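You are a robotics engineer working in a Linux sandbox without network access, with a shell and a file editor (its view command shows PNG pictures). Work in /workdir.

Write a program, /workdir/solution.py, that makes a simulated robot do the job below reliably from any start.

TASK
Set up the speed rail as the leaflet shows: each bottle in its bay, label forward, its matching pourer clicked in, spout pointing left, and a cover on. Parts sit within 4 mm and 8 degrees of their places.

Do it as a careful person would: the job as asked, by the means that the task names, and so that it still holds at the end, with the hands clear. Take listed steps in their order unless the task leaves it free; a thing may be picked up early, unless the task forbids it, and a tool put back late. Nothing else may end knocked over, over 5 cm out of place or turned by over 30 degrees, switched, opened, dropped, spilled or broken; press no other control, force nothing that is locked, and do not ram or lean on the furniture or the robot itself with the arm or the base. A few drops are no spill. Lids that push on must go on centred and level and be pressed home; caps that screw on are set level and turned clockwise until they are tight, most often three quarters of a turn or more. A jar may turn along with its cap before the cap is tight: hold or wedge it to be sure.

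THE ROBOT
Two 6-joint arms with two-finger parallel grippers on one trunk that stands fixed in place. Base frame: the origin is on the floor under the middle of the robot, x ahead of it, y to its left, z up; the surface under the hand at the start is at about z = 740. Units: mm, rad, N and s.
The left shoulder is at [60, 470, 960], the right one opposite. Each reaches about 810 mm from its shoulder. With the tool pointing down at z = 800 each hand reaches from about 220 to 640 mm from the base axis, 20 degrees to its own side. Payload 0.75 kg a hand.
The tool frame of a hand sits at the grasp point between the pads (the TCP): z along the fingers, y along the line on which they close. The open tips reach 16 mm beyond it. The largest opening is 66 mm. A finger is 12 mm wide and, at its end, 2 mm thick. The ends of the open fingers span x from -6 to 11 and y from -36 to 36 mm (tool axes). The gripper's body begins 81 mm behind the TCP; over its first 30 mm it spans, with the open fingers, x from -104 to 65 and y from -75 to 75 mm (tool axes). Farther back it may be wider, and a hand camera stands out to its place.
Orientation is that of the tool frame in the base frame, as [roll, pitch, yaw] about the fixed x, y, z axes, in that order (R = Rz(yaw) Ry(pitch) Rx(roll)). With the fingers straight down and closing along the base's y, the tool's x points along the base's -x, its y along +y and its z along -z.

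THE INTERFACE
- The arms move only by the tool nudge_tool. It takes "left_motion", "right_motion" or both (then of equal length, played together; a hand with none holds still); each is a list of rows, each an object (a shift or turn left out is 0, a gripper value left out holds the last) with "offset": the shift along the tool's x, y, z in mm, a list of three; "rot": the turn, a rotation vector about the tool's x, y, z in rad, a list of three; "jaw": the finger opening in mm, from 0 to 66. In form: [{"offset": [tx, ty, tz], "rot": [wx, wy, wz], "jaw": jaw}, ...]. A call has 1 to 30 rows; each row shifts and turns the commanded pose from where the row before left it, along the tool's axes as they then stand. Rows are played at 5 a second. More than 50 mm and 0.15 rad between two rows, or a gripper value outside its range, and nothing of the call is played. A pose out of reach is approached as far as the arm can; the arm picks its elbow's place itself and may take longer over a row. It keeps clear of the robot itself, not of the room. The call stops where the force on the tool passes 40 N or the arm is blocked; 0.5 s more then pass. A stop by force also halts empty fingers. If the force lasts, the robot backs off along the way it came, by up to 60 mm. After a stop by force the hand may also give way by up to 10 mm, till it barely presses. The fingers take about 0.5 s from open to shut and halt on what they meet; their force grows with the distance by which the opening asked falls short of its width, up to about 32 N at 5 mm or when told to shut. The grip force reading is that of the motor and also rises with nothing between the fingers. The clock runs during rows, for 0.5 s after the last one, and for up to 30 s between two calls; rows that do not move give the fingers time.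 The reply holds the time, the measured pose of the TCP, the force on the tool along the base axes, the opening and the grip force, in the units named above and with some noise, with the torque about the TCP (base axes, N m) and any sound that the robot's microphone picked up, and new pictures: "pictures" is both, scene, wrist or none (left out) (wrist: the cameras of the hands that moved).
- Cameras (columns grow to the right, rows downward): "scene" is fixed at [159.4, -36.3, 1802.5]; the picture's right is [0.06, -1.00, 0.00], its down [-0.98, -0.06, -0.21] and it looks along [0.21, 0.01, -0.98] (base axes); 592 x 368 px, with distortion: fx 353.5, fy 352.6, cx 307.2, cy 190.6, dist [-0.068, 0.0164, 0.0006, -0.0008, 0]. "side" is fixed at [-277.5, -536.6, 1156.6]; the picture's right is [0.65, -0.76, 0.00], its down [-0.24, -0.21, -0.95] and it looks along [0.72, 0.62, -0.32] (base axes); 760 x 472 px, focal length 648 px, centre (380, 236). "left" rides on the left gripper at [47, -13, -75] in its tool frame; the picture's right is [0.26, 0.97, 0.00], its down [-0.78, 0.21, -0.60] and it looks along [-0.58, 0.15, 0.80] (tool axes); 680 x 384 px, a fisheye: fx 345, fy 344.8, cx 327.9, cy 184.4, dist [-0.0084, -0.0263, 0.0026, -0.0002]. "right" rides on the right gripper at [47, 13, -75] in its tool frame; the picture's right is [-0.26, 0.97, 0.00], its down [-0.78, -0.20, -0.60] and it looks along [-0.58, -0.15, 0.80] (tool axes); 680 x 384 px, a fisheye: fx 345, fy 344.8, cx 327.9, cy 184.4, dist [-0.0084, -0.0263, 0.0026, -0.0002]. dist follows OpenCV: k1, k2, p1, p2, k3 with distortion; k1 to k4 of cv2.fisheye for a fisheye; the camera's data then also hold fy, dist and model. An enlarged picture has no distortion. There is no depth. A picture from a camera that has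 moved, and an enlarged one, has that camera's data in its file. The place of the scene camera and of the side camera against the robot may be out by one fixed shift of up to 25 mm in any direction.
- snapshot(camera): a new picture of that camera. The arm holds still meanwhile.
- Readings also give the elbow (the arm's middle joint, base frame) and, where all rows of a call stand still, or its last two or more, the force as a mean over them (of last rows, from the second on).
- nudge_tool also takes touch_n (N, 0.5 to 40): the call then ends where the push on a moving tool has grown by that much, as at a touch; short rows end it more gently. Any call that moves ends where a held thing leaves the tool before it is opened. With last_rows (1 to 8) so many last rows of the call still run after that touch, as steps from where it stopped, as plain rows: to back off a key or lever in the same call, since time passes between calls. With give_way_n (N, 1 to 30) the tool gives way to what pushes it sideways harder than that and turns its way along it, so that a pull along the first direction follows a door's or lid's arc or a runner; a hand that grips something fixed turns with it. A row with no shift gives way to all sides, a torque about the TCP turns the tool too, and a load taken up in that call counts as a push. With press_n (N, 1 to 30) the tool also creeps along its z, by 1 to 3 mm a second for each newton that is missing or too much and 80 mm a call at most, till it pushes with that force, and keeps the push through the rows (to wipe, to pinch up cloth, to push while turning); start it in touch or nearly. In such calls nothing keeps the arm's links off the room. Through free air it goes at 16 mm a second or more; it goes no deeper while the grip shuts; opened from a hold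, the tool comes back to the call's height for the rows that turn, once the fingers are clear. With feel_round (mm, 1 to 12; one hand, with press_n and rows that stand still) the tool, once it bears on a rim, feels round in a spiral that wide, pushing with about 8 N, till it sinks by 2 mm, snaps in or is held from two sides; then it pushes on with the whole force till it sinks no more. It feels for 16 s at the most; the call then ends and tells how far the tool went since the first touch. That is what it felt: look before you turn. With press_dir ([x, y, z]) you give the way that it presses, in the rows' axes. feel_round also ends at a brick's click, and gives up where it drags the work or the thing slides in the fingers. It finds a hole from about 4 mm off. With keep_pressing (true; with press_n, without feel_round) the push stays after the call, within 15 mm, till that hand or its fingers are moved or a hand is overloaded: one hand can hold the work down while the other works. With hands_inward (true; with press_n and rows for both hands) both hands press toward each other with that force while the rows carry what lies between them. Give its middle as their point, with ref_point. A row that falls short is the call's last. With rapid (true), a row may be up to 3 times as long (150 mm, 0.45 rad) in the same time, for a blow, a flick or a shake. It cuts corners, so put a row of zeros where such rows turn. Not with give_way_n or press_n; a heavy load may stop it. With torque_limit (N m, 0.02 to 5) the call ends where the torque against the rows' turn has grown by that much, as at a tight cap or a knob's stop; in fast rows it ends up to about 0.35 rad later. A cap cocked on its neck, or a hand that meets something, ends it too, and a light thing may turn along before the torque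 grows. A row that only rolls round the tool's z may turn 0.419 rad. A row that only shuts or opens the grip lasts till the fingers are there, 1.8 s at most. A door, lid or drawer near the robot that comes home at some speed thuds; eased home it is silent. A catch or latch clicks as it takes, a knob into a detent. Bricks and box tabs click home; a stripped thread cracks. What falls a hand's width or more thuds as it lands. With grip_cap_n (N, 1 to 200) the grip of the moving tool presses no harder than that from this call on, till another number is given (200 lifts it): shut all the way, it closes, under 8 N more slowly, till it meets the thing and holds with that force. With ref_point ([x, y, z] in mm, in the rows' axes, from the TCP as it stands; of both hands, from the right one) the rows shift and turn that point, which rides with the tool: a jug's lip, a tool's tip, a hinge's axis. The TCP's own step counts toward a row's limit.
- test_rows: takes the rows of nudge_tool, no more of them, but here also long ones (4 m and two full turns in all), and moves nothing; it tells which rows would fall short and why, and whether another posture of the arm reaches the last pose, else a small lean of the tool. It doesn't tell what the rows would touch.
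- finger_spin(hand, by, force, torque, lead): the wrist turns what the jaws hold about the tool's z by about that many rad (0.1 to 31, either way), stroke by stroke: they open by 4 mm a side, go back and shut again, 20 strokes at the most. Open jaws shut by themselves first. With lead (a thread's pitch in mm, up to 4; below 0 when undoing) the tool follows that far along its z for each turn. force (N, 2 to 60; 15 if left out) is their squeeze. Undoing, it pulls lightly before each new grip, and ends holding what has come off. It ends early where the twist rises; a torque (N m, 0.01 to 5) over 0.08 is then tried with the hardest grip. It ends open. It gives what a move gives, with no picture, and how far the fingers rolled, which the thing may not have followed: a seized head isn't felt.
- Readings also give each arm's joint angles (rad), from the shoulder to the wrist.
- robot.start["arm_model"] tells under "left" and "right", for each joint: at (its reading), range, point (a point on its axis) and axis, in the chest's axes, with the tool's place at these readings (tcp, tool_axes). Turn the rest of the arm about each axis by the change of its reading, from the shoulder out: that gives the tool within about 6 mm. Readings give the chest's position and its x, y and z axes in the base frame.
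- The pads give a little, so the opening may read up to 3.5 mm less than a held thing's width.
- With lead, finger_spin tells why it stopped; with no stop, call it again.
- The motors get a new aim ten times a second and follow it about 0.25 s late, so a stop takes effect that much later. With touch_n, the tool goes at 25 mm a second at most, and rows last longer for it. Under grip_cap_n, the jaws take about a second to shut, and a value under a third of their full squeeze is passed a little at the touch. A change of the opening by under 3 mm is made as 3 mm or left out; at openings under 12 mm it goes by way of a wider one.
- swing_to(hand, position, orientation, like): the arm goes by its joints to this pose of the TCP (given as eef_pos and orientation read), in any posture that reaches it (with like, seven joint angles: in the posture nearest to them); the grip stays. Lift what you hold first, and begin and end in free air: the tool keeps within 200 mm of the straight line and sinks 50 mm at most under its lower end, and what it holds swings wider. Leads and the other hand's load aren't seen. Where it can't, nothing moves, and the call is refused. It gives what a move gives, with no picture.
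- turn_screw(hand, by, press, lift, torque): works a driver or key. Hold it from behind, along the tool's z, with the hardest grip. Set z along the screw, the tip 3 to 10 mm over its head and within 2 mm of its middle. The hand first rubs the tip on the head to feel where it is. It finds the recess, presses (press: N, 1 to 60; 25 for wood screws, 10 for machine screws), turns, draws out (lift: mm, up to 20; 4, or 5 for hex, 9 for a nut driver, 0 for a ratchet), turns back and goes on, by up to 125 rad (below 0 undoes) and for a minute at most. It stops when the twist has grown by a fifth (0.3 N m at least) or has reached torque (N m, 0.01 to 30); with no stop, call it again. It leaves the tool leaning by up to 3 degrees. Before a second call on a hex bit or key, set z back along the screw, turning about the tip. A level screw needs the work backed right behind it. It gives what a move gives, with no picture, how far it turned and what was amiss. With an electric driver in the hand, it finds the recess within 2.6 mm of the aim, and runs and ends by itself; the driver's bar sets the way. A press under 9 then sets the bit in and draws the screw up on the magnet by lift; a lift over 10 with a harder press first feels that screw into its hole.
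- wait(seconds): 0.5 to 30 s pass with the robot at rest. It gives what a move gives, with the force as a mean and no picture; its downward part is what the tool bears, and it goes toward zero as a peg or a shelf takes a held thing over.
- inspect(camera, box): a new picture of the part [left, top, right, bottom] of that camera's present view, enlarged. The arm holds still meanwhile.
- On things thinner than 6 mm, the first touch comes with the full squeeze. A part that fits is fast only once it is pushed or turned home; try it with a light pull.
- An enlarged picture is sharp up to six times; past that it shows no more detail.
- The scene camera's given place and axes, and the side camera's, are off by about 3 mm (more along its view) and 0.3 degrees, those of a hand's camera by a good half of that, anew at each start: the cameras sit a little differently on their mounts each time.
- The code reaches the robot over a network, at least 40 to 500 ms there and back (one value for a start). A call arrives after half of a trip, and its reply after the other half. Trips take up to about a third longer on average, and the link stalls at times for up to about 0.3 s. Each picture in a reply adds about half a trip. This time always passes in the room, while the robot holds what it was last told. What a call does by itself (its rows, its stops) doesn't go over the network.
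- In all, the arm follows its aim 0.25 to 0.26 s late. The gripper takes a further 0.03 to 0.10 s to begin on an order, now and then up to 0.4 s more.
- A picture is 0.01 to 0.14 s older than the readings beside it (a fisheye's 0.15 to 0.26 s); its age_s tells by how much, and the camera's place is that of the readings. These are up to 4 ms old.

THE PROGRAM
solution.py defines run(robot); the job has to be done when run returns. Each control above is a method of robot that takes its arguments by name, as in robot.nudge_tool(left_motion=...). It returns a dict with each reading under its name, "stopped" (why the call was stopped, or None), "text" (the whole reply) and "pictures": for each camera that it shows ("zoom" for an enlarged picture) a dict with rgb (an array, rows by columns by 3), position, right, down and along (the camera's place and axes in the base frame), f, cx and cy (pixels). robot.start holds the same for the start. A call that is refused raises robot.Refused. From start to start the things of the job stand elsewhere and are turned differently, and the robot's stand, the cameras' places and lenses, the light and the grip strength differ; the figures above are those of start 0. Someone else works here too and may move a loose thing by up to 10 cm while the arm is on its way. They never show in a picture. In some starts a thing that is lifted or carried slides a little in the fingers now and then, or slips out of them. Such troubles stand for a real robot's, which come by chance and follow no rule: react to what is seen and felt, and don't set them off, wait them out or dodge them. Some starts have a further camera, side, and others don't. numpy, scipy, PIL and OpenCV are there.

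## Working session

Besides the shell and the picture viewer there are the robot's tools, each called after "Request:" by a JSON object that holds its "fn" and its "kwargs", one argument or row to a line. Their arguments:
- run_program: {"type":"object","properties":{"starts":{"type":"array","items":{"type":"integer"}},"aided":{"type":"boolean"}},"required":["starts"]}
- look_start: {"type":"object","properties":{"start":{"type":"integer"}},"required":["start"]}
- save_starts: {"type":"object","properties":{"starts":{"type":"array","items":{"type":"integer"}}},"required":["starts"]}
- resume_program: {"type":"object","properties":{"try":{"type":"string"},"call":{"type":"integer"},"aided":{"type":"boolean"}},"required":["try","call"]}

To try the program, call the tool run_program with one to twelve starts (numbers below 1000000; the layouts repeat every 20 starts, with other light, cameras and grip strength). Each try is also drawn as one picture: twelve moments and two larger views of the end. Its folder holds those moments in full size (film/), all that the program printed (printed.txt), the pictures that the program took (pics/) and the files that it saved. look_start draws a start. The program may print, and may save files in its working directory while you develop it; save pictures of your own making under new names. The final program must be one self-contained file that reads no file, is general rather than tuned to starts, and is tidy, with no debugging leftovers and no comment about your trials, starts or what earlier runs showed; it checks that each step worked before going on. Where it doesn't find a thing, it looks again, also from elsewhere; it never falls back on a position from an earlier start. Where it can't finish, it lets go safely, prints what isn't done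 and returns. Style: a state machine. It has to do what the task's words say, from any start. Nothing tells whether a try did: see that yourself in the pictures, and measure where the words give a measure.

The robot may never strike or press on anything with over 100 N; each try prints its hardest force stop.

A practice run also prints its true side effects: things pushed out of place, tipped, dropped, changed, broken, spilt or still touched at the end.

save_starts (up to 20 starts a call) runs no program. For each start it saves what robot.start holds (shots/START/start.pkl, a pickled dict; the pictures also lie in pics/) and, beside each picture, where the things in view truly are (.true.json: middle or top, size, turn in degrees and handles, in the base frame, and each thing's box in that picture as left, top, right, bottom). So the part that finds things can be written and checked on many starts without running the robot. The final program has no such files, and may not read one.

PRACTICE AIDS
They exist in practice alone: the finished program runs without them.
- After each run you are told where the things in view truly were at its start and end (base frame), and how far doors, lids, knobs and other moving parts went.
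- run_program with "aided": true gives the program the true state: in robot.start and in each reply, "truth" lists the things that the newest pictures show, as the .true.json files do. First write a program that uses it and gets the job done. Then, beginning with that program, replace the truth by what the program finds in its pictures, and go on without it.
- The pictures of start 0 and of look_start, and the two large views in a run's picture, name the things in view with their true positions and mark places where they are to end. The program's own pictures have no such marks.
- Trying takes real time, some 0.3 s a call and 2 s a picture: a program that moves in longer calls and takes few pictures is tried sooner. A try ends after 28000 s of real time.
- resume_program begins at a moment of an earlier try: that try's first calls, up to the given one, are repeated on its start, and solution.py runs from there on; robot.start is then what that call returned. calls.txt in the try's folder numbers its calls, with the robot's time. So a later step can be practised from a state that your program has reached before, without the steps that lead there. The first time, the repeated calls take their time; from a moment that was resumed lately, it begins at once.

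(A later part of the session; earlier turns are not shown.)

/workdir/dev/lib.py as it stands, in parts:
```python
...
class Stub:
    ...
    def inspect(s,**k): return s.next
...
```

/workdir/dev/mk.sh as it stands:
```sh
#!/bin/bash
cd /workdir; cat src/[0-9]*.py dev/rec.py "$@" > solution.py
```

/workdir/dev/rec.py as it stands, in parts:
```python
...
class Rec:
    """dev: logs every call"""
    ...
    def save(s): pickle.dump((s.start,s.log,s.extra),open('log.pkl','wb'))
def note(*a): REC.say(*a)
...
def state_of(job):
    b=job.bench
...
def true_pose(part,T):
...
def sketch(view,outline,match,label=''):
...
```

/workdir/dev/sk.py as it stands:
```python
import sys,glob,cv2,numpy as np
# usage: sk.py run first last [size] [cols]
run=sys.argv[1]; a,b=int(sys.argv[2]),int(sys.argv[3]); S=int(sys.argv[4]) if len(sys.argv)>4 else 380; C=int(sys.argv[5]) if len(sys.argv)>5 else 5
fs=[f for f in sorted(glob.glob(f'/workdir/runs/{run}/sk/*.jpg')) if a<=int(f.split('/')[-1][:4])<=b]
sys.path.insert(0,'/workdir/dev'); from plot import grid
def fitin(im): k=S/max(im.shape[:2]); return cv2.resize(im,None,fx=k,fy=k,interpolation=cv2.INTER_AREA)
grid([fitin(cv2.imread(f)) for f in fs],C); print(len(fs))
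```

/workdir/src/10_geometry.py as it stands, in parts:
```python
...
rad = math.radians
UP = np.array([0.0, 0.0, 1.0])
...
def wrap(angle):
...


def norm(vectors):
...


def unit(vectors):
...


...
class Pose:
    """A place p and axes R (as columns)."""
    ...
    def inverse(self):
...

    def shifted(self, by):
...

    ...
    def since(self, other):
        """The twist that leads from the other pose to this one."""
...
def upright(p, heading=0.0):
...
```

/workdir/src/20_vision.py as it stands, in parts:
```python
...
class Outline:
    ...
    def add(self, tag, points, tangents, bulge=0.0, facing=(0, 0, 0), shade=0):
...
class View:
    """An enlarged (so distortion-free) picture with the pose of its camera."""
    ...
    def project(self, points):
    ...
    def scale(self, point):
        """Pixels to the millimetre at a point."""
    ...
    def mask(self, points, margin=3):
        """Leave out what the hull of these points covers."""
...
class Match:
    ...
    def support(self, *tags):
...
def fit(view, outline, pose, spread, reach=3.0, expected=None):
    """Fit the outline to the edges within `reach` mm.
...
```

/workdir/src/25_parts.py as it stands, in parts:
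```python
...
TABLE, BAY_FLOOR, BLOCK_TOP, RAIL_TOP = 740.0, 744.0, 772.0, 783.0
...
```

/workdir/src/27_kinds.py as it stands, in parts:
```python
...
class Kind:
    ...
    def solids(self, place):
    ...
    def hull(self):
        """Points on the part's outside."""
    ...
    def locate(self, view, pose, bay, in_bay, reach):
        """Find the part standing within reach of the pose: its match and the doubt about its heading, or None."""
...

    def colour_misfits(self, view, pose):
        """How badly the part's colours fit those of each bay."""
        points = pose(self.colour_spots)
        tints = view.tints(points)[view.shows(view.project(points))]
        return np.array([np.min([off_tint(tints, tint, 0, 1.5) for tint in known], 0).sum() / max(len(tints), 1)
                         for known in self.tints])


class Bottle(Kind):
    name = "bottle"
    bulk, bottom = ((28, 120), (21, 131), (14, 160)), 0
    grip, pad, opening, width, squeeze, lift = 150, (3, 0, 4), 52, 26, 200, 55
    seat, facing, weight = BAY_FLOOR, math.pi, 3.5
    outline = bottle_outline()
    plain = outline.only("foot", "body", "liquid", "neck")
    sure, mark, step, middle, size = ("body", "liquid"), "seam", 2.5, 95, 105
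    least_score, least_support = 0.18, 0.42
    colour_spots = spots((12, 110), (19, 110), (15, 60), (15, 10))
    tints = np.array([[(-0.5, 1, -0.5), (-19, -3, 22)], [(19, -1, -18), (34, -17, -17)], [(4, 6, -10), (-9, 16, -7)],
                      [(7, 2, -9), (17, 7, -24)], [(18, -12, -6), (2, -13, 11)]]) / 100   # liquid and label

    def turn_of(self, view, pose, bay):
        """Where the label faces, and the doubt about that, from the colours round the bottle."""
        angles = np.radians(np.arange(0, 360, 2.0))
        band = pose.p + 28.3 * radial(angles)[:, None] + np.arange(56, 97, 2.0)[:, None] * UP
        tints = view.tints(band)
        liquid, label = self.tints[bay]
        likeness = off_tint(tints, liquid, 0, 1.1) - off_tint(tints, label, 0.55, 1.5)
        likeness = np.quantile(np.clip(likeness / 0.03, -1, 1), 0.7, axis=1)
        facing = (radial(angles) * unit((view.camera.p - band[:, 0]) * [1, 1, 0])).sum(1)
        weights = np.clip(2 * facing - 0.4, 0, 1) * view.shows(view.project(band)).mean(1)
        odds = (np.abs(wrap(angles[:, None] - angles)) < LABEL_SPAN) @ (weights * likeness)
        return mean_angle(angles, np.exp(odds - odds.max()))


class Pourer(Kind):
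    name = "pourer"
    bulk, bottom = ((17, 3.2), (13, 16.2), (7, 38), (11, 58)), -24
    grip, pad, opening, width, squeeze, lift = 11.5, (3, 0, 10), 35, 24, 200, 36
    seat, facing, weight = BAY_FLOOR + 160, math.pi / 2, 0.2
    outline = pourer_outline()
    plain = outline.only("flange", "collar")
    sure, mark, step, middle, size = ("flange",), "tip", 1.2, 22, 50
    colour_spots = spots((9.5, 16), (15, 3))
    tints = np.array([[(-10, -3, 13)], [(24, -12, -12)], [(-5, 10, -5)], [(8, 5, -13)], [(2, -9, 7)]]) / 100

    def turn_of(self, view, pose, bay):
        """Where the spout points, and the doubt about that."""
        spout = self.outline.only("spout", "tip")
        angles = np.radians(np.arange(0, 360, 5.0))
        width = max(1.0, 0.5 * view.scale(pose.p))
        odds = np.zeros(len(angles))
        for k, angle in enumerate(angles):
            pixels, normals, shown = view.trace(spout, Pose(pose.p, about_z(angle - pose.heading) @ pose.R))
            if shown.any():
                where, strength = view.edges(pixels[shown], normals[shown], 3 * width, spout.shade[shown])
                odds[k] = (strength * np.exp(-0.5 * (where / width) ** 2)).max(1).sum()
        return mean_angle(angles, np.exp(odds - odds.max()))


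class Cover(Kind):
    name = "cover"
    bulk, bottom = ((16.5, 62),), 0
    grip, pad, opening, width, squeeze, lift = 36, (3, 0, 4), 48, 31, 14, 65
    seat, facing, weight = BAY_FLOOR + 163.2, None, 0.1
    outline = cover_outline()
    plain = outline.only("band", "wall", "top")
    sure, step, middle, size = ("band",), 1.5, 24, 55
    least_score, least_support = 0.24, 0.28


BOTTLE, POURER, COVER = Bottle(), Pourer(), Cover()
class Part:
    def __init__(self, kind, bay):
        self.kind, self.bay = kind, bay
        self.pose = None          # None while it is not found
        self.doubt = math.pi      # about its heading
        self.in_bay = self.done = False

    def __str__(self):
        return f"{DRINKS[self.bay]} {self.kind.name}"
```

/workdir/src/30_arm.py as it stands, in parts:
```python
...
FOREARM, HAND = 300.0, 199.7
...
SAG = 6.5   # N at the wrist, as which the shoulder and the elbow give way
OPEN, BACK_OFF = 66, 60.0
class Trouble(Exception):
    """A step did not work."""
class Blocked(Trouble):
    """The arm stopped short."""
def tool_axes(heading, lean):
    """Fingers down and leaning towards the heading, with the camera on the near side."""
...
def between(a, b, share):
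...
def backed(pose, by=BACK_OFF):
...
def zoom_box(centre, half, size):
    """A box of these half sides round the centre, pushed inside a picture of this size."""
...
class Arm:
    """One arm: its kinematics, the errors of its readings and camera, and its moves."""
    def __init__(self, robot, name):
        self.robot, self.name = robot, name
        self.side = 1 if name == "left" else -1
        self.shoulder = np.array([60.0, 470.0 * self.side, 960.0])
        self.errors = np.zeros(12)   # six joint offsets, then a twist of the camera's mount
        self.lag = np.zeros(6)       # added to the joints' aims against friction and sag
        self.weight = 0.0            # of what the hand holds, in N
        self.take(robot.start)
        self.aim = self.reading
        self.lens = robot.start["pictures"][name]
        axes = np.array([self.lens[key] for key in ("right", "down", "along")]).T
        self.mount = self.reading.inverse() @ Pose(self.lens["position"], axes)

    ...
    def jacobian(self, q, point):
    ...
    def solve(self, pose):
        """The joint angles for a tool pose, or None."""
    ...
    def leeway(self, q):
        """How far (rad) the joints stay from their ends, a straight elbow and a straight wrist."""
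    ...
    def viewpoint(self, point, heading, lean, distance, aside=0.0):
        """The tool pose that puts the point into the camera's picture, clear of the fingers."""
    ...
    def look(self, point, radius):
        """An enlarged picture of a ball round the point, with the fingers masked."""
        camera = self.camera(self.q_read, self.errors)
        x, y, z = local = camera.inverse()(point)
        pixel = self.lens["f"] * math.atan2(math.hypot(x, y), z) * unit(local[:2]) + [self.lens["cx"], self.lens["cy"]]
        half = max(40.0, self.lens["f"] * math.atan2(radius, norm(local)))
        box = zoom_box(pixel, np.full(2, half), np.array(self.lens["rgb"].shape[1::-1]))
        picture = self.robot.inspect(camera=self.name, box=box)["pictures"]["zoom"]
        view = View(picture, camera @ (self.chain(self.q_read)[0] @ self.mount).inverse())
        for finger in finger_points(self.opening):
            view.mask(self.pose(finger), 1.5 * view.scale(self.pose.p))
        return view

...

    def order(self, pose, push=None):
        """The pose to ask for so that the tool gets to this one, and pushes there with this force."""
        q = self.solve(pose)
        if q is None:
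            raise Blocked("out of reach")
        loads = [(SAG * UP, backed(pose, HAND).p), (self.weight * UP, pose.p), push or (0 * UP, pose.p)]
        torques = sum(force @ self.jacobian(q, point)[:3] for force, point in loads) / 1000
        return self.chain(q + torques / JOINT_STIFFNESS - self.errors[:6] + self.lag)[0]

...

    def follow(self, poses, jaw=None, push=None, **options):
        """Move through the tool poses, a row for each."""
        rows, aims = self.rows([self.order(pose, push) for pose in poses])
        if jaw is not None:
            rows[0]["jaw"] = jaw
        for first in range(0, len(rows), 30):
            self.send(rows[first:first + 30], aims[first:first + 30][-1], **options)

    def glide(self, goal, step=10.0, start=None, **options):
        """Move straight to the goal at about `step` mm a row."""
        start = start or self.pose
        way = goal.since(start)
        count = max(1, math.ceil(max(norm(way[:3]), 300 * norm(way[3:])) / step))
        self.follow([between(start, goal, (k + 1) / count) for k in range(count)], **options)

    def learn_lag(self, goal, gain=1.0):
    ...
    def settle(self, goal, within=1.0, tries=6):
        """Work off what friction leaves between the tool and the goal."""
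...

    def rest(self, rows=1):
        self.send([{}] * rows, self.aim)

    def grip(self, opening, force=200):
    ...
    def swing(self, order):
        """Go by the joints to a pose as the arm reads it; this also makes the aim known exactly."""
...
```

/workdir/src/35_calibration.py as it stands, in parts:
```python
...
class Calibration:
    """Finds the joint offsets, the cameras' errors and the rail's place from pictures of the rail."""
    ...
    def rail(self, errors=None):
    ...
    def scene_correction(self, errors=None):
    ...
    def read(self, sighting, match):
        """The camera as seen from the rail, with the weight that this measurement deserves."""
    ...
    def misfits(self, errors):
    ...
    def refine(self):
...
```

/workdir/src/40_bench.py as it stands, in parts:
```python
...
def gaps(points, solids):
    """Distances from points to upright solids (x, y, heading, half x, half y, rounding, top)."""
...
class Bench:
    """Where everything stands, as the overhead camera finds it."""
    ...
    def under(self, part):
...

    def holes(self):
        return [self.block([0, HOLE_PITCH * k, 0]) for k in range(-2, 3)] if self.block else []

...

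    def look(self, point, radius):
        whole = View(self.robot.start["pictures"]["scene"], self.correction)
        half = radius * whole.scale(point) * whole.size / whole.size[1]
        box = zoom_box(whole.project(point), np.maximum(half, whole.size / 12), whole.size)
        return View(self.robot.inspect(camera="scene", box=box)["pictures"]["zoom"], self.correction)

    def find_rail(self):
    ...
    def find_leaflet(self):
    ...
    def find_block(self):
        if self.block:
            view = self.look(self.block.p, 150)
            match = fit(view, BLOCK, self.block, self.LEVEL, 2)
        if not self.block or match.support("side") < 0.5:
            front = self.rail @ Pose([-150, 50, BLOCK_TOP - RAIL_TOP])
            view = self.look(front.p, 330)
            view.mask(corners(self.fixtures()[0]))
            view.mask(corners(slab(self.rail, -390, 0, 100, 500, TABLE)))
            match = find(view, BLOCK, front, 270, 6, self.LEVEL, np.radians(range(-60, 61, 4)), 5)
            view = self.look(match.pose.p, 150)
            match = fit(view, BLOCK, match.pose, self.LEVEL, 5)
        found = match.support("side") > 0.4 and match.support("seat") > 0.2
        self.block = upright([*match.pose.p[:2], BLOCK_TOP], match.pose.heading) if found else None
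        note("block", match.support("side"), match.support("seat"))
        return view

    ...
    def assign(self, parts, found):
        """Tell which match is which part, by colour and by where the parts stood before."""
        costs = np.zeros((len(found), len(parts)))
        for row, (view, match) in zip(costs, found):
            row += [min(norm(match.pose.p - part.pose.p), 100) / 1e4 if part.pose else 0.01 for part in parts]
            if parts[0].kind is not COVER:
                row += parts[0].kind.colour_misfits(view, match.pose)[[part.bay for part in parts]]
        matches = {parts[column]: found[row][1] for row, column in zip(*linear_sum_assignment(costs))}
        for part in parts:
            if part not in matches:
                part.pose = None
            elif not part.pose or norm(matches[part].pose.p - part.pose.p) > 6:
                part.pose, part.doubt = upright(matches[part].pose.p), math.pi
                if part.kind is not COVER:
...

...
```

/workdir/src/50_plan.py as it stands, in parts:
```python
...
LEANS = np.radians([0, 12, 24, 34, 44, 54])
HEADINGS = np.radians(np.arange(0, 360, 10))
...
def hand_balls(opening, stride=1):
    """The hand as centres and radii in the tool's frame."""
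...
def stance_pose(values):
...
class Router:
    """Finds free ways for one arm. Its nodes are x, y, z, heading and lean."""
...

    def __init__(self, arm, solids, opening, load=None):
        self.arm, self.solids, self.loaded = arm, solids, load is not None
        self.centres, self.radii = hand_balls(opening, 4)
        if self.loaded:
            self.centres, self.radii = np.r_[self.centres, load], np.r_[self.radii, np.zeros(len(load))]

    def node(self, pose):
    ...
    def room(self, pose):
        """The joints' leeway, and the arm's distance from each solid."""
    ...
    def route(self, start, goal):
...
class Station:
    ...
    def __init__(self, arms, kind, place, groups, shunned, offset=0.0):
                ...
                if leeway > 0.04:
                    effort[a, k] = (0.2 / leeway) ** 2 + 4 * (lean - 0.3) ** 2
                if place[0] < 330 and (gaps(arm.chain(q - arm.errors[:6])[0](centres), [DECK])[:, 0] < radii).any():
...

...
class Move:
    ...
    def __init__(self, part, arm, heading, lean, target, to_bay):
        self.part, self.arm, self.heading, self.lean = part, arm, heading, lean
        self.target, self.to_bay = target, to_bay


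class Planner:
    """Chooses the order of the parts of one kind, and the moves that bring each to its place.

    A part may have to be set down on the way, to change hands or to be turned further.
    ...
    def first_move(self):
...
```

Request:
{"fn": "run_program", "kwargs": {
  "starts": [1,2],
  "aided": true
}}

```text
start 1: the program ran to its end; ended at 227 s after 145 calls; force stops 0; side effects: none; picture: runs/017_start1/film.png
truly, at the start (base frame, mm): gin batch bottle middle [627.0, -343.0, 820.0], turned -172.0 degrees; dust cover middle [363.0, -128.0, 771.0], turned 88.0 degrees; rum batch bottle middle [464.0, 191.0, 820.0], turned -130.0 degrees; dust cover middle [428.0, -209.0, 771.0], turned 43.0 degrees; lime batch bottle middle [487.0, -353.0, 820.0], turned 13.0 degrees; dust cover middle [353.0, -200.0, 771.0], turned 64.0 degrees; syrup batch bottle middle [530.0, 320.0, 820.0], turned -62.0 degrees; dust cover middle [332.0, -275.0, 771.0], turned -118.0 degrees; berry batch bottle middle [353.0, 274.0, 820.0], turned -87.0 degrees; dust cover middle [327.0, -370.0, 771.0], turned 99.0 degrees; blue pourer middle [363.0, 49.0, 789.0], turned -56.0 degrees; red pourer middle [370.0, -55.0, 789.0], turned -136.0 degrees; green pourer middle [356.0, 153.0, 789.0], turned -11.0 degrees; yellow pourer middle [359.0, 101.0, 789.0], turned -86.0 degrees; purple pourer middle [366.0, -3.0, 789.0], turned -106.0 degrees; pourer block middle [363.0, 49.0, 756.0], turned -86.0 degrees
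truly, at the end (base frame, mm): gin batch bottle middle [627.0, -343.0, 820.0], turned -172.0 degrees; dust cover middle [363.0, -128.0, 771.0], turned 88.0 degrees; rum batch bottle middle [464.0, 191.0, 820.0], turned -130.0 degrees; dust cover middle [428.0, -209.0, 771.0], turned 43.0 degrees; lime batch bottle middle [487.0, -353.0, 820.0], turned 13.0 degrees; dust cover middle [353.0, -200.0, 771.0], turned 64.0 degrees; syrup batch bottle middle [530.0, 320.0, 820.0], turned -62.0 degrees; dust cover middle [332.0, -275.0, 771.0], turned -118.0 degrees; berry batch bottle middle [353.0, 274.0, 820.0], turned -87.0 degrees; dust cover middle [327.0, -370.0, 771.0], turned 99.0 degrees; blue pourer middle [363.0, 49.0, 789.0], turned -56.0 degrees; red pourer middle [370.0, -55.0, 789.0], turned -136.0 degrees; green pourer middle [356.0, 153.0, 789.0], turned -11.0 degrees; yellow pourer middle [359.0, 101.0, 789.0], turned -86.0 degrees; purple pourer middle [366.0, -3.0, 789.0], turned -106.0 degrees; valve block middle [330.0, 730.0, 750.0], turned -90.0 degrees

start 2: the program ran to its end; ended at 193 s after 136 calls; force stops 0; side effects: none; picture: runs/017_start2/film.png
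truly, at the start (base frame, mm): gin batch bottle middle [435.0, -251.0, 820.0], turned -26.0 degrees; dust cover middle [268.0, -136.0, 771.0], turned 113.0 degrees; rum batch bottle middle [581.0, 262.0, 820.0], turned 95.0 degrees; dust cover middle [403.0, -109.0, 771.0], turned -84.0 degrees; lime batch bottle middle [406.0, -344.0, 820.0], turned 59.0 degrees; dust cover middle [350.0, -103.0, 771.0], turned 94.0 degrees; syrup batch bottle middle [534.0, 371.0, 820.0], turned -142.0 degrees; dust cover middle [415.0, -173.0, 771.0], turned 108.0 degrees; berry batch bottle middle [356.0, 335.0, 820.0], turned -41.0 degrees; dust cover middle [352.0, -208.0, 771.0], turned 137.0 degrees; blue pourer middle [286.0, 127.0, 789.0], turned -55.0 degrees; red pourer middle [295.0, 24.0, 789.0], turned -135.0 degrees; green pourer middle [276.0, 231.0, 789.0], turned -10.0 degrees; yellow pourer middle [281.0, 179.0, 789.0], turned -85.0 degrees; purple pourer middle [290.0, 76.0, 789.0], turned -105.0 degrees; pourer block middle [286.0, 127.0, 756.0], turned -85.0 degrees
truly, at the end (base frame, mm): gin batch bottle middle [435.0, -251.0, 820.0], turned -26.0 degrees; dust cover middle [268.0, -136.0, 771.0], turned 113.0 degrees; rum batch bottle middle [581.0, 262.0, 820.0], turned 95.0 degrees; dust cover middle [403.0, -109.0, 771.0], turned -84.0 degrees; lime batch bottle middle [406.0, -344.0, 820.0], turned 59.0 degrees; dust cover middle [350.0, -103.0, 771.0], turned 94.0 degrees; syrup batch bottle middle [534.0, 371.0, 820.0], turned -142.0 degrees; dust cover middle [415.0, -173.0, 771.0], turned 108.0 degrees; berry batch bottle middle [356.0, 335.0, 820.0], turned -41.0 degrees; dust cover middle [352.0, -208.0, 771.0], turned 137.0 degrees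; blue pourer middle [286.0, 127.0, 789.0], turned -55.0 degrees; red pourer middle [295.0, 24.0, 789.0], turned -135.0 degrees; green pourer middle [276.0, 231.0, 789.0], turned -10.0 degrees; yellow pourer middle [281.0, 179.0, 789.0], turned -85.0 degrees; purple pourer middle [290.0, 76.0, 789.0], turned -105.0 degrees; ice strainer middle [300.0, 600.0, 765.0], turned 90.0 degrees
```

```bash
cd /workdir; grep -v "cal \|  see" runs/017_start1/out.txt | cut -c1-220; echo; grep -v "cal \|  see" runs/017_start2/out.txt | tail -18| cut -c1-220; python dev/sk.py 017_start1 100 200 380 5
```

```text
[9] block 0.9 0.54
[28] prepare 7.29
[80] calibrate 7.36
[82] block 0.91 0.53
[101] survey 5.94
[101] gin bottle: [-3.51 -3.72  0.12] 0±3
[101] rum bottle: [-4.29 -1.76 -0.18] 0±3
[101] lime bottle: [-5.02 -4.07 -0.15] 33±24
[101] syrup bottle: [-3.69 -1.84 -0.35] 3±9
[101] berry bottle: [-5.32 -1.67 -0.16] -1±3
[101] gin pourer: [-5.71 -2.46  0.47] 6±7
[101] rum pourer: [-5.85 -2.38  0.39] 5±28
[101] lime pourer: [-5.33 -2.54  0.26] 2±2
[101] syrup pourer: [-4.85 -2.6  -0.39] 5±21
[101] berry pourer: [-5.32 -2.37  0.58] 4±9
[101] gin cover: [-4.89 -2.41 -0.61] 0±180
[101] rum cover: [-5.51 -3.62 -0.54] 0±180
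[101] lime cover: [-6.09 -3.62 -0.65] 0±180
[101] syrup cover: [-5.6  -2.63 -0.56] 0±180
[101] berry cover: [-5.77 -2.4  -0.51] 0±180
[101] rail [554.71 -62.55 783.  ] -0.08 leaflet [125.09 -25.97 -33.9 ] -1.18 block [357.65  46.37 772.  ] [363.0, 49.0, 756.0]
[104] left 51 [-40.  12.] sag [-0.87  1.93  1.27] rum bottle: [-1.14 -2.    1.12] 5±2 | was rum bottle: [-4.29 -1.76 -0.18] 0±3
[107] left 52 [-40.  24.] sag [ 0.65  0.03 -3.74] syrup bottle: [-4.37 -1.5   2.05] -0±2 | was syrup bottle: [-3.69 -1.84 -0.35] 3±9
[110] left 68 [-20.   0.] sag [-0.24  2.36 -0.8 ] berry bottle: None no truth | was berry bottle: [-5.32 -1.67 -0.16] -1±3
[113] left 1 [-0. 34.] sag [-0.47  1.93  0.93] gin pourer: [-5.36 -3.41  0.31] -0±2 | was gin pourer: [-5.71 -2.46  0.47] 6±7
[116] left 3 [-20.  34.] sag [-0.04 -0.85  2.18] lime pourer: [-4.35 -3.64  0.08] -2±2 | was lime pourer: [-5.33 -2.54  0.26] 2±2
[119] left 1 [-0. 34.] sag [-1.32  0.86  0.7 ] syrup pourer: [-4.59 -3.43  0.52] 1±2 | was syrup pourer: [-4.85 -2.6  -0.39] 5±21
[124] right 33 [20.  0.] sag [-0.61 -0.82  1.64] gin bottle: [-6.2  -3.76  1.05] -1±2 | was gin bottle: [-3.51 -3.72  0.12] 0±3
[127] right 65 [-0. 44.] sag [ 0.14  0.54 -0.56] lime bottle: [-7.3  -2.57  2.95] -0±2 | was lime bottle: [-5.02 -4.07 -0.15] 33±24
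[130] right 17 [80. 34.] sag [-1.35 -1.58  1.16] rum pourer: [-6.25 -1.75  0.37] -43±70 | was rum pourer: [-5.85 -2.38  0.39] 5±28
[133] right 1 [-0. 44.] sag [0.57 1.37 5.  ] berry pourer: [-5.25 -1.67  0.6 ] 2±10 | was berry pourer: [-5.32 -2.37  0.58] 4±9
[136] right 1 [-100.   34.] sag [1.68 2.6  4.92] gin cover: [-5.5  -3.25 -0.39] 0±180 | was gin cover: [-4.89 -2.41 -0.61] 0±180
[140] right 7 [100.  44.] sag [-1.62  1.28  1.91] rum cover: [-5.4  -4.14  0.78] 0±180 | was rum cover: [-5.51 -3.62 -0.54] 0±180
[143] right 1 [-0. 34.] sag [-0.67  1.79  3.42] berry cover: [-4.71 -1.65  0.23] 0±180 | was berry cover: [-5.77 -2.4  -0.51] 0±180

[101] berry pourer: [ 1.96 -3.61  0.77] -0±2
[101] gin cover: [-0.19 -4.95  0.38] 0±180
[101] rum cover: [ 0.29 -3.92  0.25] 0±180
[101] lime cover: [-0.32 -5.12  0.27] 0±180
[101] syrup cover: [-1.05 -4.23  0.13] 0±180
[101] berry cover: [ 1.18 -3.13  0.03] 0±180
[101] rail [512.33 -13.13 783.  ] -0.31 leaflet [125.02 -69.39 -31.97] -4.84 block [287.24 124.24 772.  ] [286.0, 127.0, 756.0]
[104] left 34 [-20.   0.] sag [-1.38  1.02  1.37] rum bottle: [ 3.95 -1.75  0.55] -4±29 | was rum bottle: [ 3.29 -3.56  0.65] 33±23
[107] left 55 [-20.   0.] sag [ 1.51 -0.62 -5.03] syrup bottle: [ 4.74 -1.79  0.95] -0±2 | was syrup bottle: [ 4.15 -2.51  0.56] 2±3
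[110] left 71 [-20.  24.] sag [-0.13  0.48  1.65] berry bottle: [ 2.6  -2.55  2.43] -0±2 | was berry bottle: [ 2.72 -3.44  1.22] 1±7
[113] left 1 [-0. 24.] sag [ 0.95 -1.64  3.45] gin pourer: [ 2.16 -3.4   0.98] 1±2 | was gin pourer: [ 1.34 -2.71  0.8 ] 0±2
[116] left 4 [-60.  24.] sag [-0.35 -1.82  1.46] lime pourer: [ 3.3  -3.32 -0.37] 3±2 | was lime pourer: [ 2.37 -2.44  0.74] 2±2
[119] left 1 [-0. 24.] sag [-2.47  1.78  0.46] syrup pourer: [ 2.6  -3.49  0.6 ] 0±2 | was syrup pourer: [ 2.42 -2.5  -0.45] 5±2
[122] left 2 [-0. 24.] sag [-0.73  2.51  0.19] berry pourer: [ 2.71 -4.19  0.86] -1±2 | was berry pourer: [ 1.96 -3.61  0.77] -0±2
[126] right 65 [20. 24.] sag [-2.06 -2.76 -1.05] gin bottle: [ 4.21 -1.88  0.49] 0±2 | was gin bottle: [ 0.57 -5.15  0.92] 2±13
[129] right 72 [-0. 34.] sag [1.06 2.03 0.5 ] lime bottle: [-0.79 -2.67  2.55] 21±25 | was lime bottle: [-0.48 -4.79  1.35] -30±26
[132] right 17 [120.  24.] sag [ 1.15 -1.94  1.22] rum pourer: [ 2.24 -2.24  0.13] 2±2 | was rum pourer: [ 1.55 -4.04  0.78] 0±0
[135] right 1 [20. 34.] sag [-0.2   3.73  3.14] gin cover: [ 2.85 -2.07  0.33] 0±180 | was gin cover: [-0.19 -4.95  0.38] 0±180
13
```

View /workdir/dev/a.png

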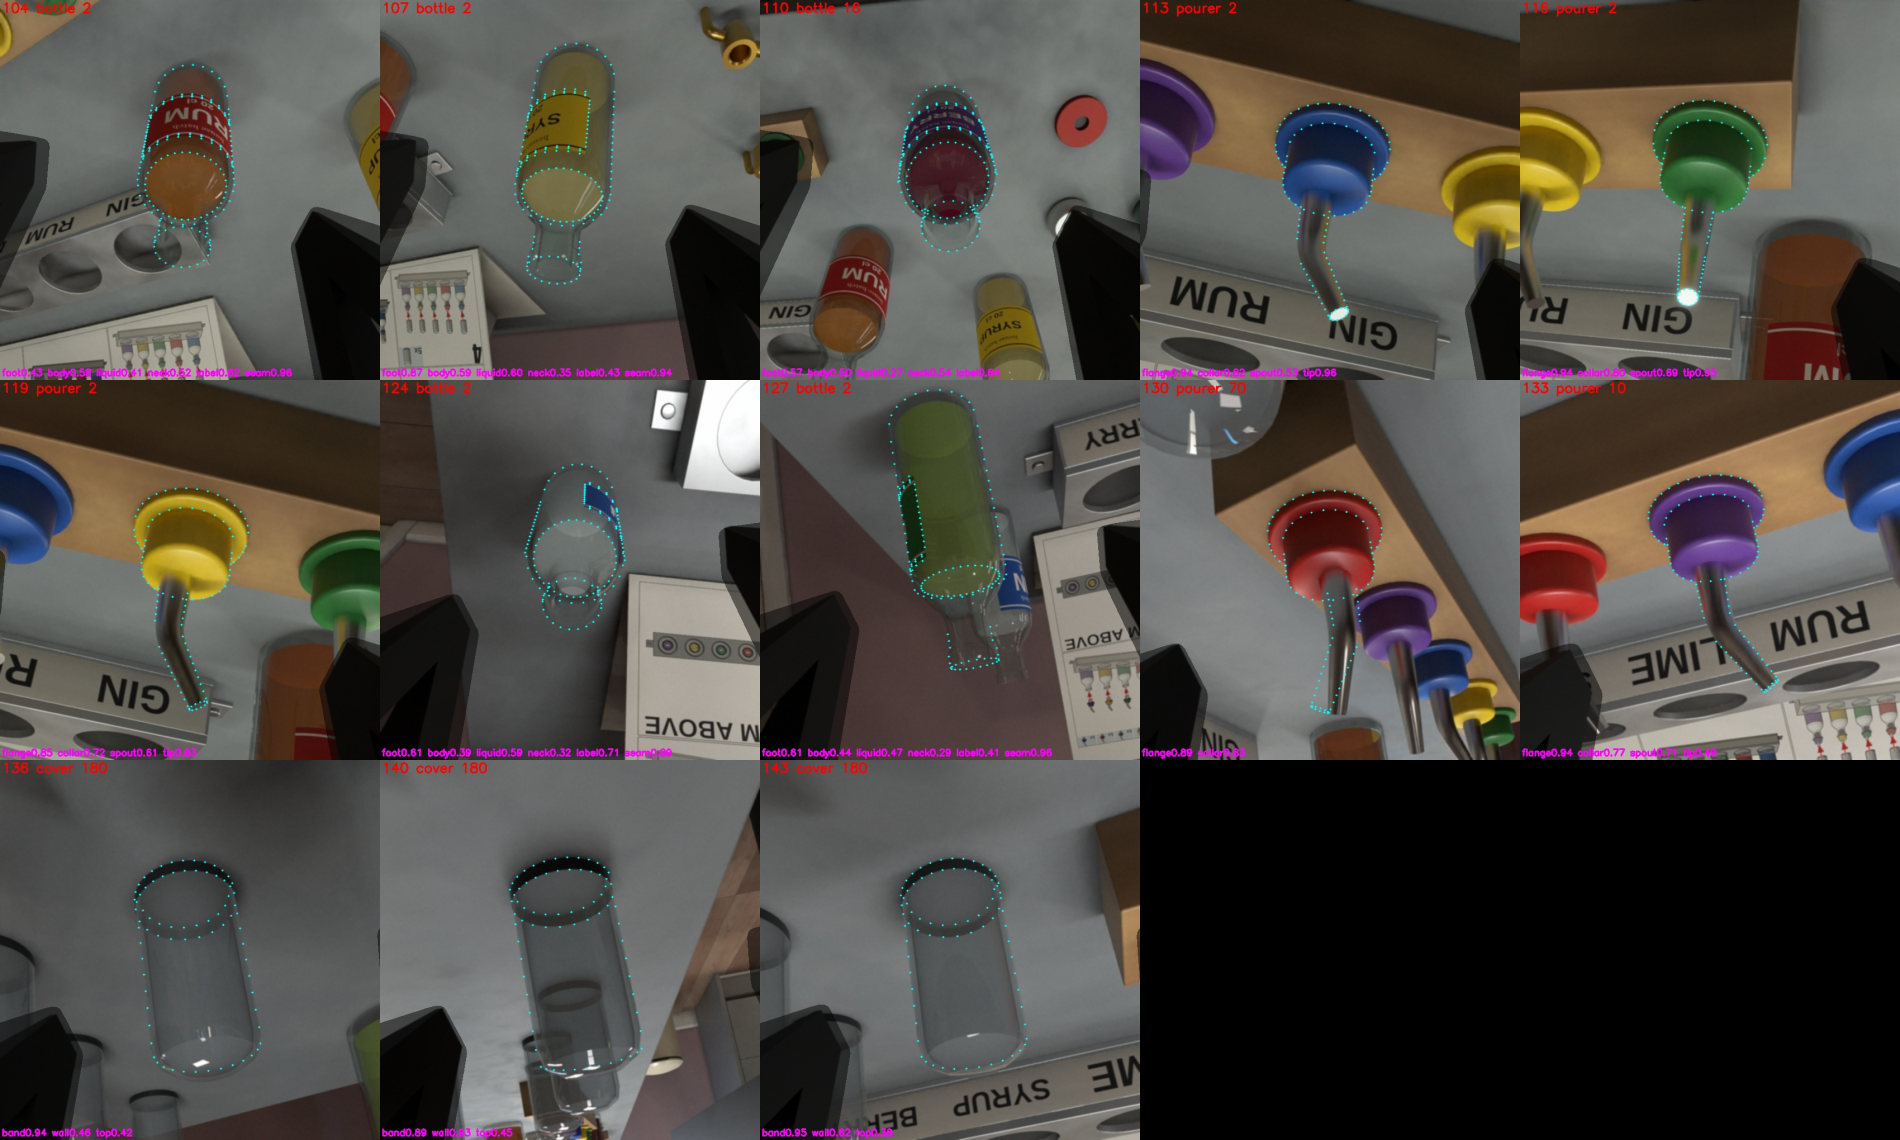

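```bash
cd /workdir; cp -r src dev/src_v1; python - <<'EOF'
import re
def sub(f,a,b,c=1):
    s=open(f).read(); assert a in s,(f,a); open(f,'w').write(s.replace(a,b,c))
f='src/30_arm.py'
sub(f,"""        self.weight = 0.0            # of what the hand holds, in N
""","""        self.held = self.in_hand = None   # the part in the hand, and its pose in the tool's frame
""")
sub(f,"""    def order(self, pose, push=None):
        \"\"\"The pose to ask for so that the tool gets to this one, and pushes there with this force.\"\"\"
        q = self.solve(pose)
        if q is None:
            raise Blocked("out of reach")
        loads = [(SAG * UP, backed(pose, HAND).p), (self.weight * UP, pose.p), push or (0 * UP, pose.p)]
        torques = sum(force @ self.jacobian(q, point)[:3] for force, point in loads) / 1000
""","""    def order(self, pose, press=0.0):
        \"\"\"The pose to ask for so that the tool gets to this one, and presses its part down there (N).\"\"\"
        q = self.solve(pose)
        if q is None:
            raise Blocked("out of reach")
        torques = SAG * self.jacobian(q, backed(pose, HAND).p)[2] / 1000
        if self.held:
            torques += (self.held.kind.weight - press) * self.jacobian(q, pose(self.in_hand.p))[2] / 1000
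""")
sub(f,"def follow(self, poses, jaw=None, push=None, **options):","def follow(self, poses, jaw=None, press=0.0):")
sub(f,"self.order(pose, push) for","self.order(pose, press) for")
sub(f,"aims[first:first + 30][-1], **options)","aims[first:first + 30][-1])")
sub(f,"""    def glide(self, goal, step=10.0, start=None, **options):""","""    def glide(self, goal, step=10.0, start=None):""")
sub(f,"for k in range(count)], **options)","for k in range(count)])")
sub(f,"""    def rest(self, rows=1):""","""    def creep(self, start, goal, step=15.0):
        \"\"\"Move straight to the goal in stages, learning at each what friction takes on this way.\"\"\"
        stages = [between(start, goal, share) for share in np.linspace(0, 1, 1 + math.ceil(norm(goal.p - start.p) / step))]
        for last, stage in itertools.pairwise(stages):
            self.glide(stage, 8, last)
            note("   creep", self.pose.p - stage.p)
            if norm(self.pose.p - stage.p) > 12:
                raise Blocked("something is in the way")
            self.learn_lag(stage, 0.7)

    def rest(self, rows=1):""")
sub(f,"""    def look(self, point, radius):
        \"\"\"An enlarged picture of a ball round the point, with the fingers masked.\"\"\"""","""    def load(self):
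        \"\"\"Points on the outside of the held part, in the tool's frame.\"\"\"
        return self.in_hand(self.held.kind.hull()) if self.held else np.zeros((0, 3))

    def look(self, point, radius):
        \"\"\"An enlarged picture of a ball round the point, with the fingers masked.\"\"\"""")
f='src/50_plan.py'
sub(f,"""    def __init__(self, arm, solids, opening, load=None):
        self.arm, self.solids, self.loaded = arm, solids, load is not None
        self.centres, self.radii = hand_balls(opening, 4)
        if self.loaded:
            self.centres, self.radii = np.r_[self.centres, load], np.r_[self.radii, np.zeros(len(load))]
""","""    def __init__(self, arm, solids, opening):
        self.arm, self.solids = arm, solids
        centres, radii = hand_balls(opening, 4)
        self.centres, self.radii = np.r_[centres, arm.load()], np.r_[radii, np.zeros(len(arm.load()))]
""")
sub(f,"        if self.loaded:\n            scattered","        if self.arm.held:\n            scattered")
sub(f,"4 * (lean - 0.3) ** 2","12 * (lean - 0.25) ** 2")
f='src/27_kinds.py'
sub(f,"""    def __str__(self):""","""    def update(self, pose, doubt):
        \"\"\"Take a new place, and the new heading unless the old one is surer.\"\"\"
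        if doubt <= self.doubt:
            self.pose, self.doubt = upright(pose.p, pose.heading), doubt
        else:
            self.pose = upright(pose.p, self.pose.heading)

    def __str__(self):""")
sub(f,"seat, facing, weight = BAY_FLOOR, math.pi, 3.5","seat, entry, facing, weight = BAY_FLOOR, 39, math.pi, 3.5")
sub(f,"seat, facing, weight = BAY_FLOOR + 160, math.pi / 2, 0.2","seat, entry, facing, weight = BAY_FLOOR + 160, 24, math.pi / 2, 0.2")
sub(f,"seat, facing, weight = BAY_FLOOR + 163.2, None, 0.1","seat, entry, facing, weight = BAY_FLOOR + 163.2, 55, None, 0.1")
sub(f,"26, 200, 55","26, 200, 62")
sub(f,"24, 200, 36","24, 200, 44")
sub(f,"31, 14, 65","31, 14, 72")
EOF
cat > src/60_job.py <<'EOF'


# ------------------------------------------------------------------- the job

class Job:
    """The state machine: each state is a method that returns the next one."""

    def __init__(self, robot):
        self.robot = robot
        self.arms = [Arm(robot, "left"), Arm(robot, "right")]
        self.bench = Bench(robot)
        self.shunned = []   # arms and tool poses that gave trouble
        self.move = None

    # getting about

    def travel(self, arm, goal, jaw=None):
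        """Go to the goal by a free way, easing into each leg and out of it."""
        router = Router(arm, self.bench.solids(), max(arm.opening, jaw or 0))
        poses = []
        for a, b in itertools.pairwise(router.route(arm.pose, goal)):
            count = math.ceil(norm((b - a) * [1, 1, 1, 300, 300]) / (22 if arm.held else 30)) + 1
            poses += [stance_pose(a + (b - a) * (1 - math.cos(math.pi * k / count)) / 2) for k in range(1, count + 1)]
        arm.lag = np.zeros(6)
        arm.follow(poses[:-1] + [goal], jaw)

    def parking(self, arm):
        return Pose([170, 700 * arm.side, 1120], tool_axes(1.1 * arm.side, 0))

    def park(self, arm):
        if norm(arm.pose.p - self.parking(arm).p) > 60:
            self.travel(arm, self.parking(arm), OPEN)

    def reachable(self, arm, poses, clear):
        """Which of the tool poses the arm can take with room to spare."""
        router = Router(arm, self.bench.solids(), arm.opening if arm.held else OPEN)
        return [k for k, pose in enumerate(poses) if arm.leeway(arm.solve(pose)) > 0.1 and router.room(pose)[1].min() > clear]

    # looking with a hand

    def sight(self, arm, part):
        """Find the part from where the hand is."""
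        kind = part.kind
        view = arm.look(part.pose([0, 0, kind.middle]), kind.size)
        if arm.held:
            view.mask(arm.pose(arm.load()))
        found = kind.locate(view, part.pose, part.bay, part.in_bay, 12)
        if found:
            part.update(found[0].pose, found[1])
        note("sight", found and np.degrees(found[1]), vs_truth(part))
        return found

    def study(self, arm, part, near):
        """Look at the part from one good viewpoint after another until its pose is sure."""
        kind, point = part.kind, part.pose([0, 0, part.kind.middle])
        asides = (-0.37, 0.37) if arm.held else (0.0,)
        poses = [arm.viewpoint(point, heading, lean, kind.distance, aside)
                 for heading in HEADINGS[::2] for lean in LEANS[:5] for aside in asides]
        poses = [poses[k] for k in self.reachable(arm, poses, 15)]
        eyes = np.array([pose(arm.mount.p) for pose in poses]).reshape(-1, 3)
        hiding = gaps(np.linspace(point, eyes, 20), self.bench.solids(self.bench.stack(part))).min((0, 2), initial=99) < 15
        costs = 2.0 * hiding + [0.3 * norm(pose.since(near)[3:]) for pose in poses]
        seen = False
        for _ in range(min(3, len(poses))):
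            k = (costs + kind.poor_view(part.pose, eyes)).argmin()
            costs += norm(eyes - eyes[k]) < 60
            self.travel(arm, poses[k], None if arm.held else OPEN)
            arm.rest()
            found = self.sight(arm, part)
            seen = seen or bool(found)
            if found and (found[1] < rad(4) or not kind.facing or arm.held):
                break
        return seen

    # states

    def prepare(self):
        for arm in self.arms:
            arm.glide(Pose([330, 330 * arm.side, 1120], tool_axes(0, 0)), 40)
            arm.swing(self.parking(arm))
        view = self.bench.find_rail()
        self.calibration = Calibration(self.arms, view, self.bench.rail)
        self.bench.rail, self.bench.correction = self.calibration.rail(), self.calibration.scene_correction()
        self.bench.find_leaflet()
        self.bench.survey()
        return self.calibrate

    def calibrate(self):
        """Show the rail to each hand's camera from postures that differ as much as they can."""
        bench, calibration = self.bench, self.calibration
        for arm in self.arms:
            choices = [(point, arm.viewpoint(point, heading, lean, 300))
                       for point in bench.rail([(0, y * arm.side, 0) for y in (-90, 20, 130)])
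                       for heading in np.radians(range(-100, 61, 20)) * arm.side for lean in LEANS[:4]]
            choices = [choices[k] for k in self.reachable(arm, [pose for _, pose in choices], 65)]
            postures = np.array([arm.solve(pose) for _, pose in choices])
            novelty = 9 - 0.01 * norm(postures - postures.mean(0))
            for _ in range(min(12, len(choices))):
                k = novelty.argmax()
                novelty = np.minimum(novelty, norm(postures - postures[k]))
                point, pose = choices[k]
                self.travel(arm, pose)
                arm.rest()
                calibration.add(arm, arm.look(point, 300))
                if calibration.count(arm) >= 8:
                    break
            self.park(arm)
        calibration.refine()
        note("cal", norm(calibration.misfits(calibration.errors)), calibration.errors[3:9], [np.degrees(a.errors[:6]) for a in self.arms], [a.errors[6:9] for a in self.arms])
        if min(map(calibration.count, self.arms)) < 4:
            raise Trouble("the hands' cameras did not make out the rail")
        bench.rail, bench.correction = calibration.rail(), calibration.scene_correction()
        bench.find_leaflet()
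        bench.block = None
        for part in bench.parts:
            part.pose = None
        return self.survey

    def survey(self):
        for arm in self.arms:
            self.park(arm)
        self.bench.survey()
        return self.choose

    def choose(self):
        left = [part for part in self.bench.parts if not part.done]
        if not left:
            return None
        found = [part for part in left if part.kind is left[0].kind and part.pose]
        self.move = found and Planner(self.bench, self.arms, found, self.shunned).first_move()
        if not self.move:
            raise Trouble(f"there is no way to go on with the {left[0].kind.name}s")
        move = self.move
        note("MOVE", move.part, move.arm.name, np.degrees([wrap(move.heading), move.lean, wrap(move.target.heading - move.part.pose.heading)]), move.part.pose.p, move.target.p, move.to_bay)
        for arm in self.arms:
            if arm is not move.arm:
                self.park(arm)
        return self.examine if move.part.kind is BOTTLE and not move.part.studied else self.pick

    def examine(self):
        """Read off closely where a bottle's label faces, then plan again with that."""
        move = self.move
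        if not self.study(move.arm, move.part, move.hold()):
            raise Trouble(f"the {move.part} is not where it was")
        move.part.studied = True
        return self.choose

    def pick(self):
        move = self.move
        arm, part, kind = move.arm, move.part, move.part.kind
        self.travel(arm, backed(move.hold()), kind.opening)
        arm.settle(backed(move.hold()), 3)
        if not self.sight(arm, part) and kind is not BOTTLE:
            raise Trouble(f"the {part} is not where it was")
        hold = move.hold()
        arm.creep(backed(hold), hold)
        arm.settle(hold, 1.2, 3)
        note("at hold", arm.pose.p - hold.p)
        arm.grip(0, kind.squeeze)
        note("grip", arm.opening, arm.squeeze, arm.pose.p - hold.p, vs_truth(part))
        if abs(arm.opening - kind.width) > 3:
            raise Trouble(f"the {part} is not in the grip")
        arm.held, arm.in_hand = part, arm.pose.inverse() @ part.pose
        arm.in_hand.p[1] -= arm.in_hand([0, 0, kind.grip])[1]
        move.origin, part.pose = part.pose, None
        arm.glide(hold.shifted(kind.lift * UP), 8, hold)
        note("lifted", arm.opening, arm.pose.p - hold.p)
        return self.carry

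    def regard_load(self, arm):
        """Measure how the part sits in the fingers."""
        part, kind = arm.held, arm.held.kind
        pose = arm.pose @ arm.in_hand
        view = arm.look(pose([0, 0, kind.grip - 10]), kind.size)
        match = fit(view, kind.outline, pose, [2, 2, 2, 0.03, 0.03, 0.05], 3)
        sketch(view, kind.outline, match, "in hand")
        note("in hand", match.pose.p - pose.p, np.degrees(match.pose.since(pose)[3:]), held_truth(part, pose))
        if kind is not BOTTLE:
            arm.in_hand = arm.pose.inverse() @ match.pose

    def carry(self):
        move = self.move
        arm, part, kind = move.arm, move.part, move.part.kind
        if move.to_bay and kind is not BOTTLE:
            if not self.study(arm, self.bench.under(part), move.target @ arm.in_hand.inverse()):
                raise Trouble(f"the {self.bench.under(part)} is not in sight")
            move.target = upright(self.bench.goal(part).p, move.target.heading)
        self.travel(arm, (move.target @ arm.in_hand.inverse()).shifted(kind.lift * UP))
        arm.rest()
        self.regard_load(arm)
        return self.insert

    def insert(self):
        move = self.move
        arm, part, kind = move.arm, move.part, move.part.kind
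        hold = move.target @ arm.in_hand.inverse()
        above, entry = hold.shifted(kind.lift * UP), hold.shifted((kind.entry + 4) * UP)
        arm.settle(above, 2)
        arm.creep(above, entry, 7)
        arm.settle(entry, 0.8, 3)
        note("entry", arm.pose.p - entry.p)
        peek(arm)
        last = entry
        for height in np.linspace(kind.entry + 4, 0, 6)[1:]:
            arm.glide(hold.shifted(height * UP), 4, last)
            last = hold.shifted(height * UP)
            note("  down", height, arm.pose.p - last.p, np.degrees(arm.pose.since(last)[3:]), arm.force, sound())
        for force in ((4, 8, 12, 16, 20, 24, 28) if kind is POURER and move.to_bay else (4, 8, 12) if move.to_bay and kind is COVER else (3, 6)):
            arm.follow([hold], press=force)
            note("  press", force, arm.pose.p - hold.p, np.degrees(arm.pose.since(hold)[3:]), arm.force, sound())
            if "click" in arm.text:
                break
        peek(arm)
        return self.release

    def release(self):
        move = self.move
        arm, part, kind = move.arm, move.part, move.part.kind
        arm.follow([arm.pose], press=kind.weight)
        pose = arm.pose @ arm.in_hand
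        part.pose, part.in_bay = upright([*pose.p[:2], move.target.p[2]], pose.heading), move.to_bay
        part.doubt, part.studied = rad(5), False
        arm.held, hold = None, arm.pose
        arm.grip(kind.opening + 4)
        note("released", arm.pose.p - hold.p)
        arm.creep(hold, backed(hold), 20)
        return self.check

    def check(self):
        move = self.move
        part, kind = move.part, move.part.kind
        if not self.study(move.arm, part, move.arm.pose):
            part.in_bay = False
            raise Trouble(f"the {part} is not where it was set down")
        part.studied = True
        goal = self.bench.goal(part)
        note("CHECK", part, part.pose.p - goal.p, np.degrees(wrap(part.pose.heading - goal.heading)), raw_truth(part))
        part.done = part.in_bay and (kind is not BOTTLE or abs(wrap(part.pose.heading - goal.heading)) < rad(3.5))
        return self.survey
EOF
python - <<'EOF'
def sub(f,a,b,c=1):
    s=open(f).read(); assert a in s,(f,a); open(f,'w').write(s.replace(a,b,c))
f='/workdir/src/27_kinds.py'
sub(f,"self.in_bay = self.done = False","self.in_bay = self.studied = self.done = False")
sub(f,"""    def colour_misfits(self, view, pose):""","""    def poor_view(self, pose, eyes):
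        \"\"\"How far from the best direction each of these eyes sees the part.\"\"\"
        x, y, z = unit(pose.inverse()(eyes) - self.middle * UP).T
        return np.abs(np.arcsin(z) - rad(45)) + (np.abs(np.abs(np.arctan2(y, x)) - self.best_side) if self.facing else 0)

    def colour_misfits(self, view, pose):""")
sub(f,'''"seam", 2.5, 95, 105''','''"seam", 2.5, 95, 105
    distance, best_side = 240, rad(55)''')
sub(f,'''"tip", 1.2, 22, 50''','''"tip", 1.2, 22, 50
    distance, best_side = 175, rad(45)''')
sub(f,'''1.5, 24, 55''','''1.5, 24, 55
    distance = 175''')
f='/workdir/src/40_bench.py'
sub(f,"""    def holes(self):""","""    def stack(self, part):
        \"\"\"The part and those that share its bay.\"\"\"
        return [other for other in self.parts if other is part or part.in_bay and other.in_bay and other.bay == part.bay]

    def holes(self):""")
sub(f,"part.pose, part.doubt = upright(matches[part].pose.p), math.pi","part.pose, part.doubt, part.studied = upright(matches[part].pose.p), math.pi, False")
sub(f,"""        note("block", match.support("side"), match.support("seat"))\n""","")
f='/workdir/src/50_plan.py'
sub(f,"""        self.target, self.to_bay = target, to_bay
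""","""        self.target, self.to_bay = target, to_bay
        self.origin = part.pose

    def hold(self):
        return self.part.kind.hold(self.part.pose, self.heading, self.lean)
""")
EOF
cat >> dev/rec.py <<'EOF'
import re
def latest(): return REC.last.get('truth') or []
def sound():
    m=re.findall(r'(?im)^.*(?:sound|click|thud|heard).*$',REC.last['text']); return ' '.join(m)[:150]
def raw_truth(part):
    t=true_pose(part,latest()); return None if t is None else (t.p.round(1).tolist(),round(float(np.degrees(t.heading)),1),t.tl)
def held_truth(part,pose):
    q=Part(part.kind,part.bay); q.pose=pose; t=true_pose(q,latest())
    return None if t is None else f'{pose.p-t.p} {np.degrees(wrap(pose.heading-t.heading)):.1f} tilt {t.tl}'
def peek(arm):
    if 'side' in REC.start['pictures'] and arm.held:
        v=View(REC.start['pictures']['side']); P=(arm.pose@arm.in_hand).p+[0,0,15]
        box=zoom_box(v.project(P),np.full(2,75*v.scale(P)),v.size); r=REC.inspect(camera='side',box=box)
        os.makedirs('sk',exist_ok=True); im=r['pictures']['zoom']['rgb'][...,::-1].copy(); cv2.putText(im,f'{REC.n} peek',(3,22),0,.8,(0,0,255),2); cv2.imwrite(f'sk/{REC.n:04d}_p.jpg',im)
        note('peek',held_truth(arm.held,arm.pose@arm.in_hand))
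def vs_truth(part,T=None):
    t=true_pose(part,T or latest())
    if t is None or part.pose is None: return f'{part}: {None if part.pose is None else part.pose.p} no truth'
    return f'{part}: {part.pose.p-t.p} {np.degrees(wrap(part.pose.heading-t.heading)) if part.kind.facing else 0:.0f}±{np.degrees(part.doubt):.0f}'
EOF
cat > dev/e14.py <<'EOF'
def run(robot):
    robot=Rec(robot); job=Job(robot); T0=time.time(); states={}
    try:
        st=job.prepare
        while st:
            t=time.process_time(); n=st.__name__
            if job.bench.rail: states[robot.n]=(n,state_of(job))
            st=st()
            if n in('survey','choose'): note('--',n,time.process_time()-t,'wall',time.time()-T0)
    except Exception: note(traceback.format_exc()); note(robot.last['text'][:600])
    finally: robot.save(); pickle.dump(states,open('states.pkl','wb'))
EOF
dev/mk.sh dev/e14.py; python -c "import solution"
```

```text
(no output)
```

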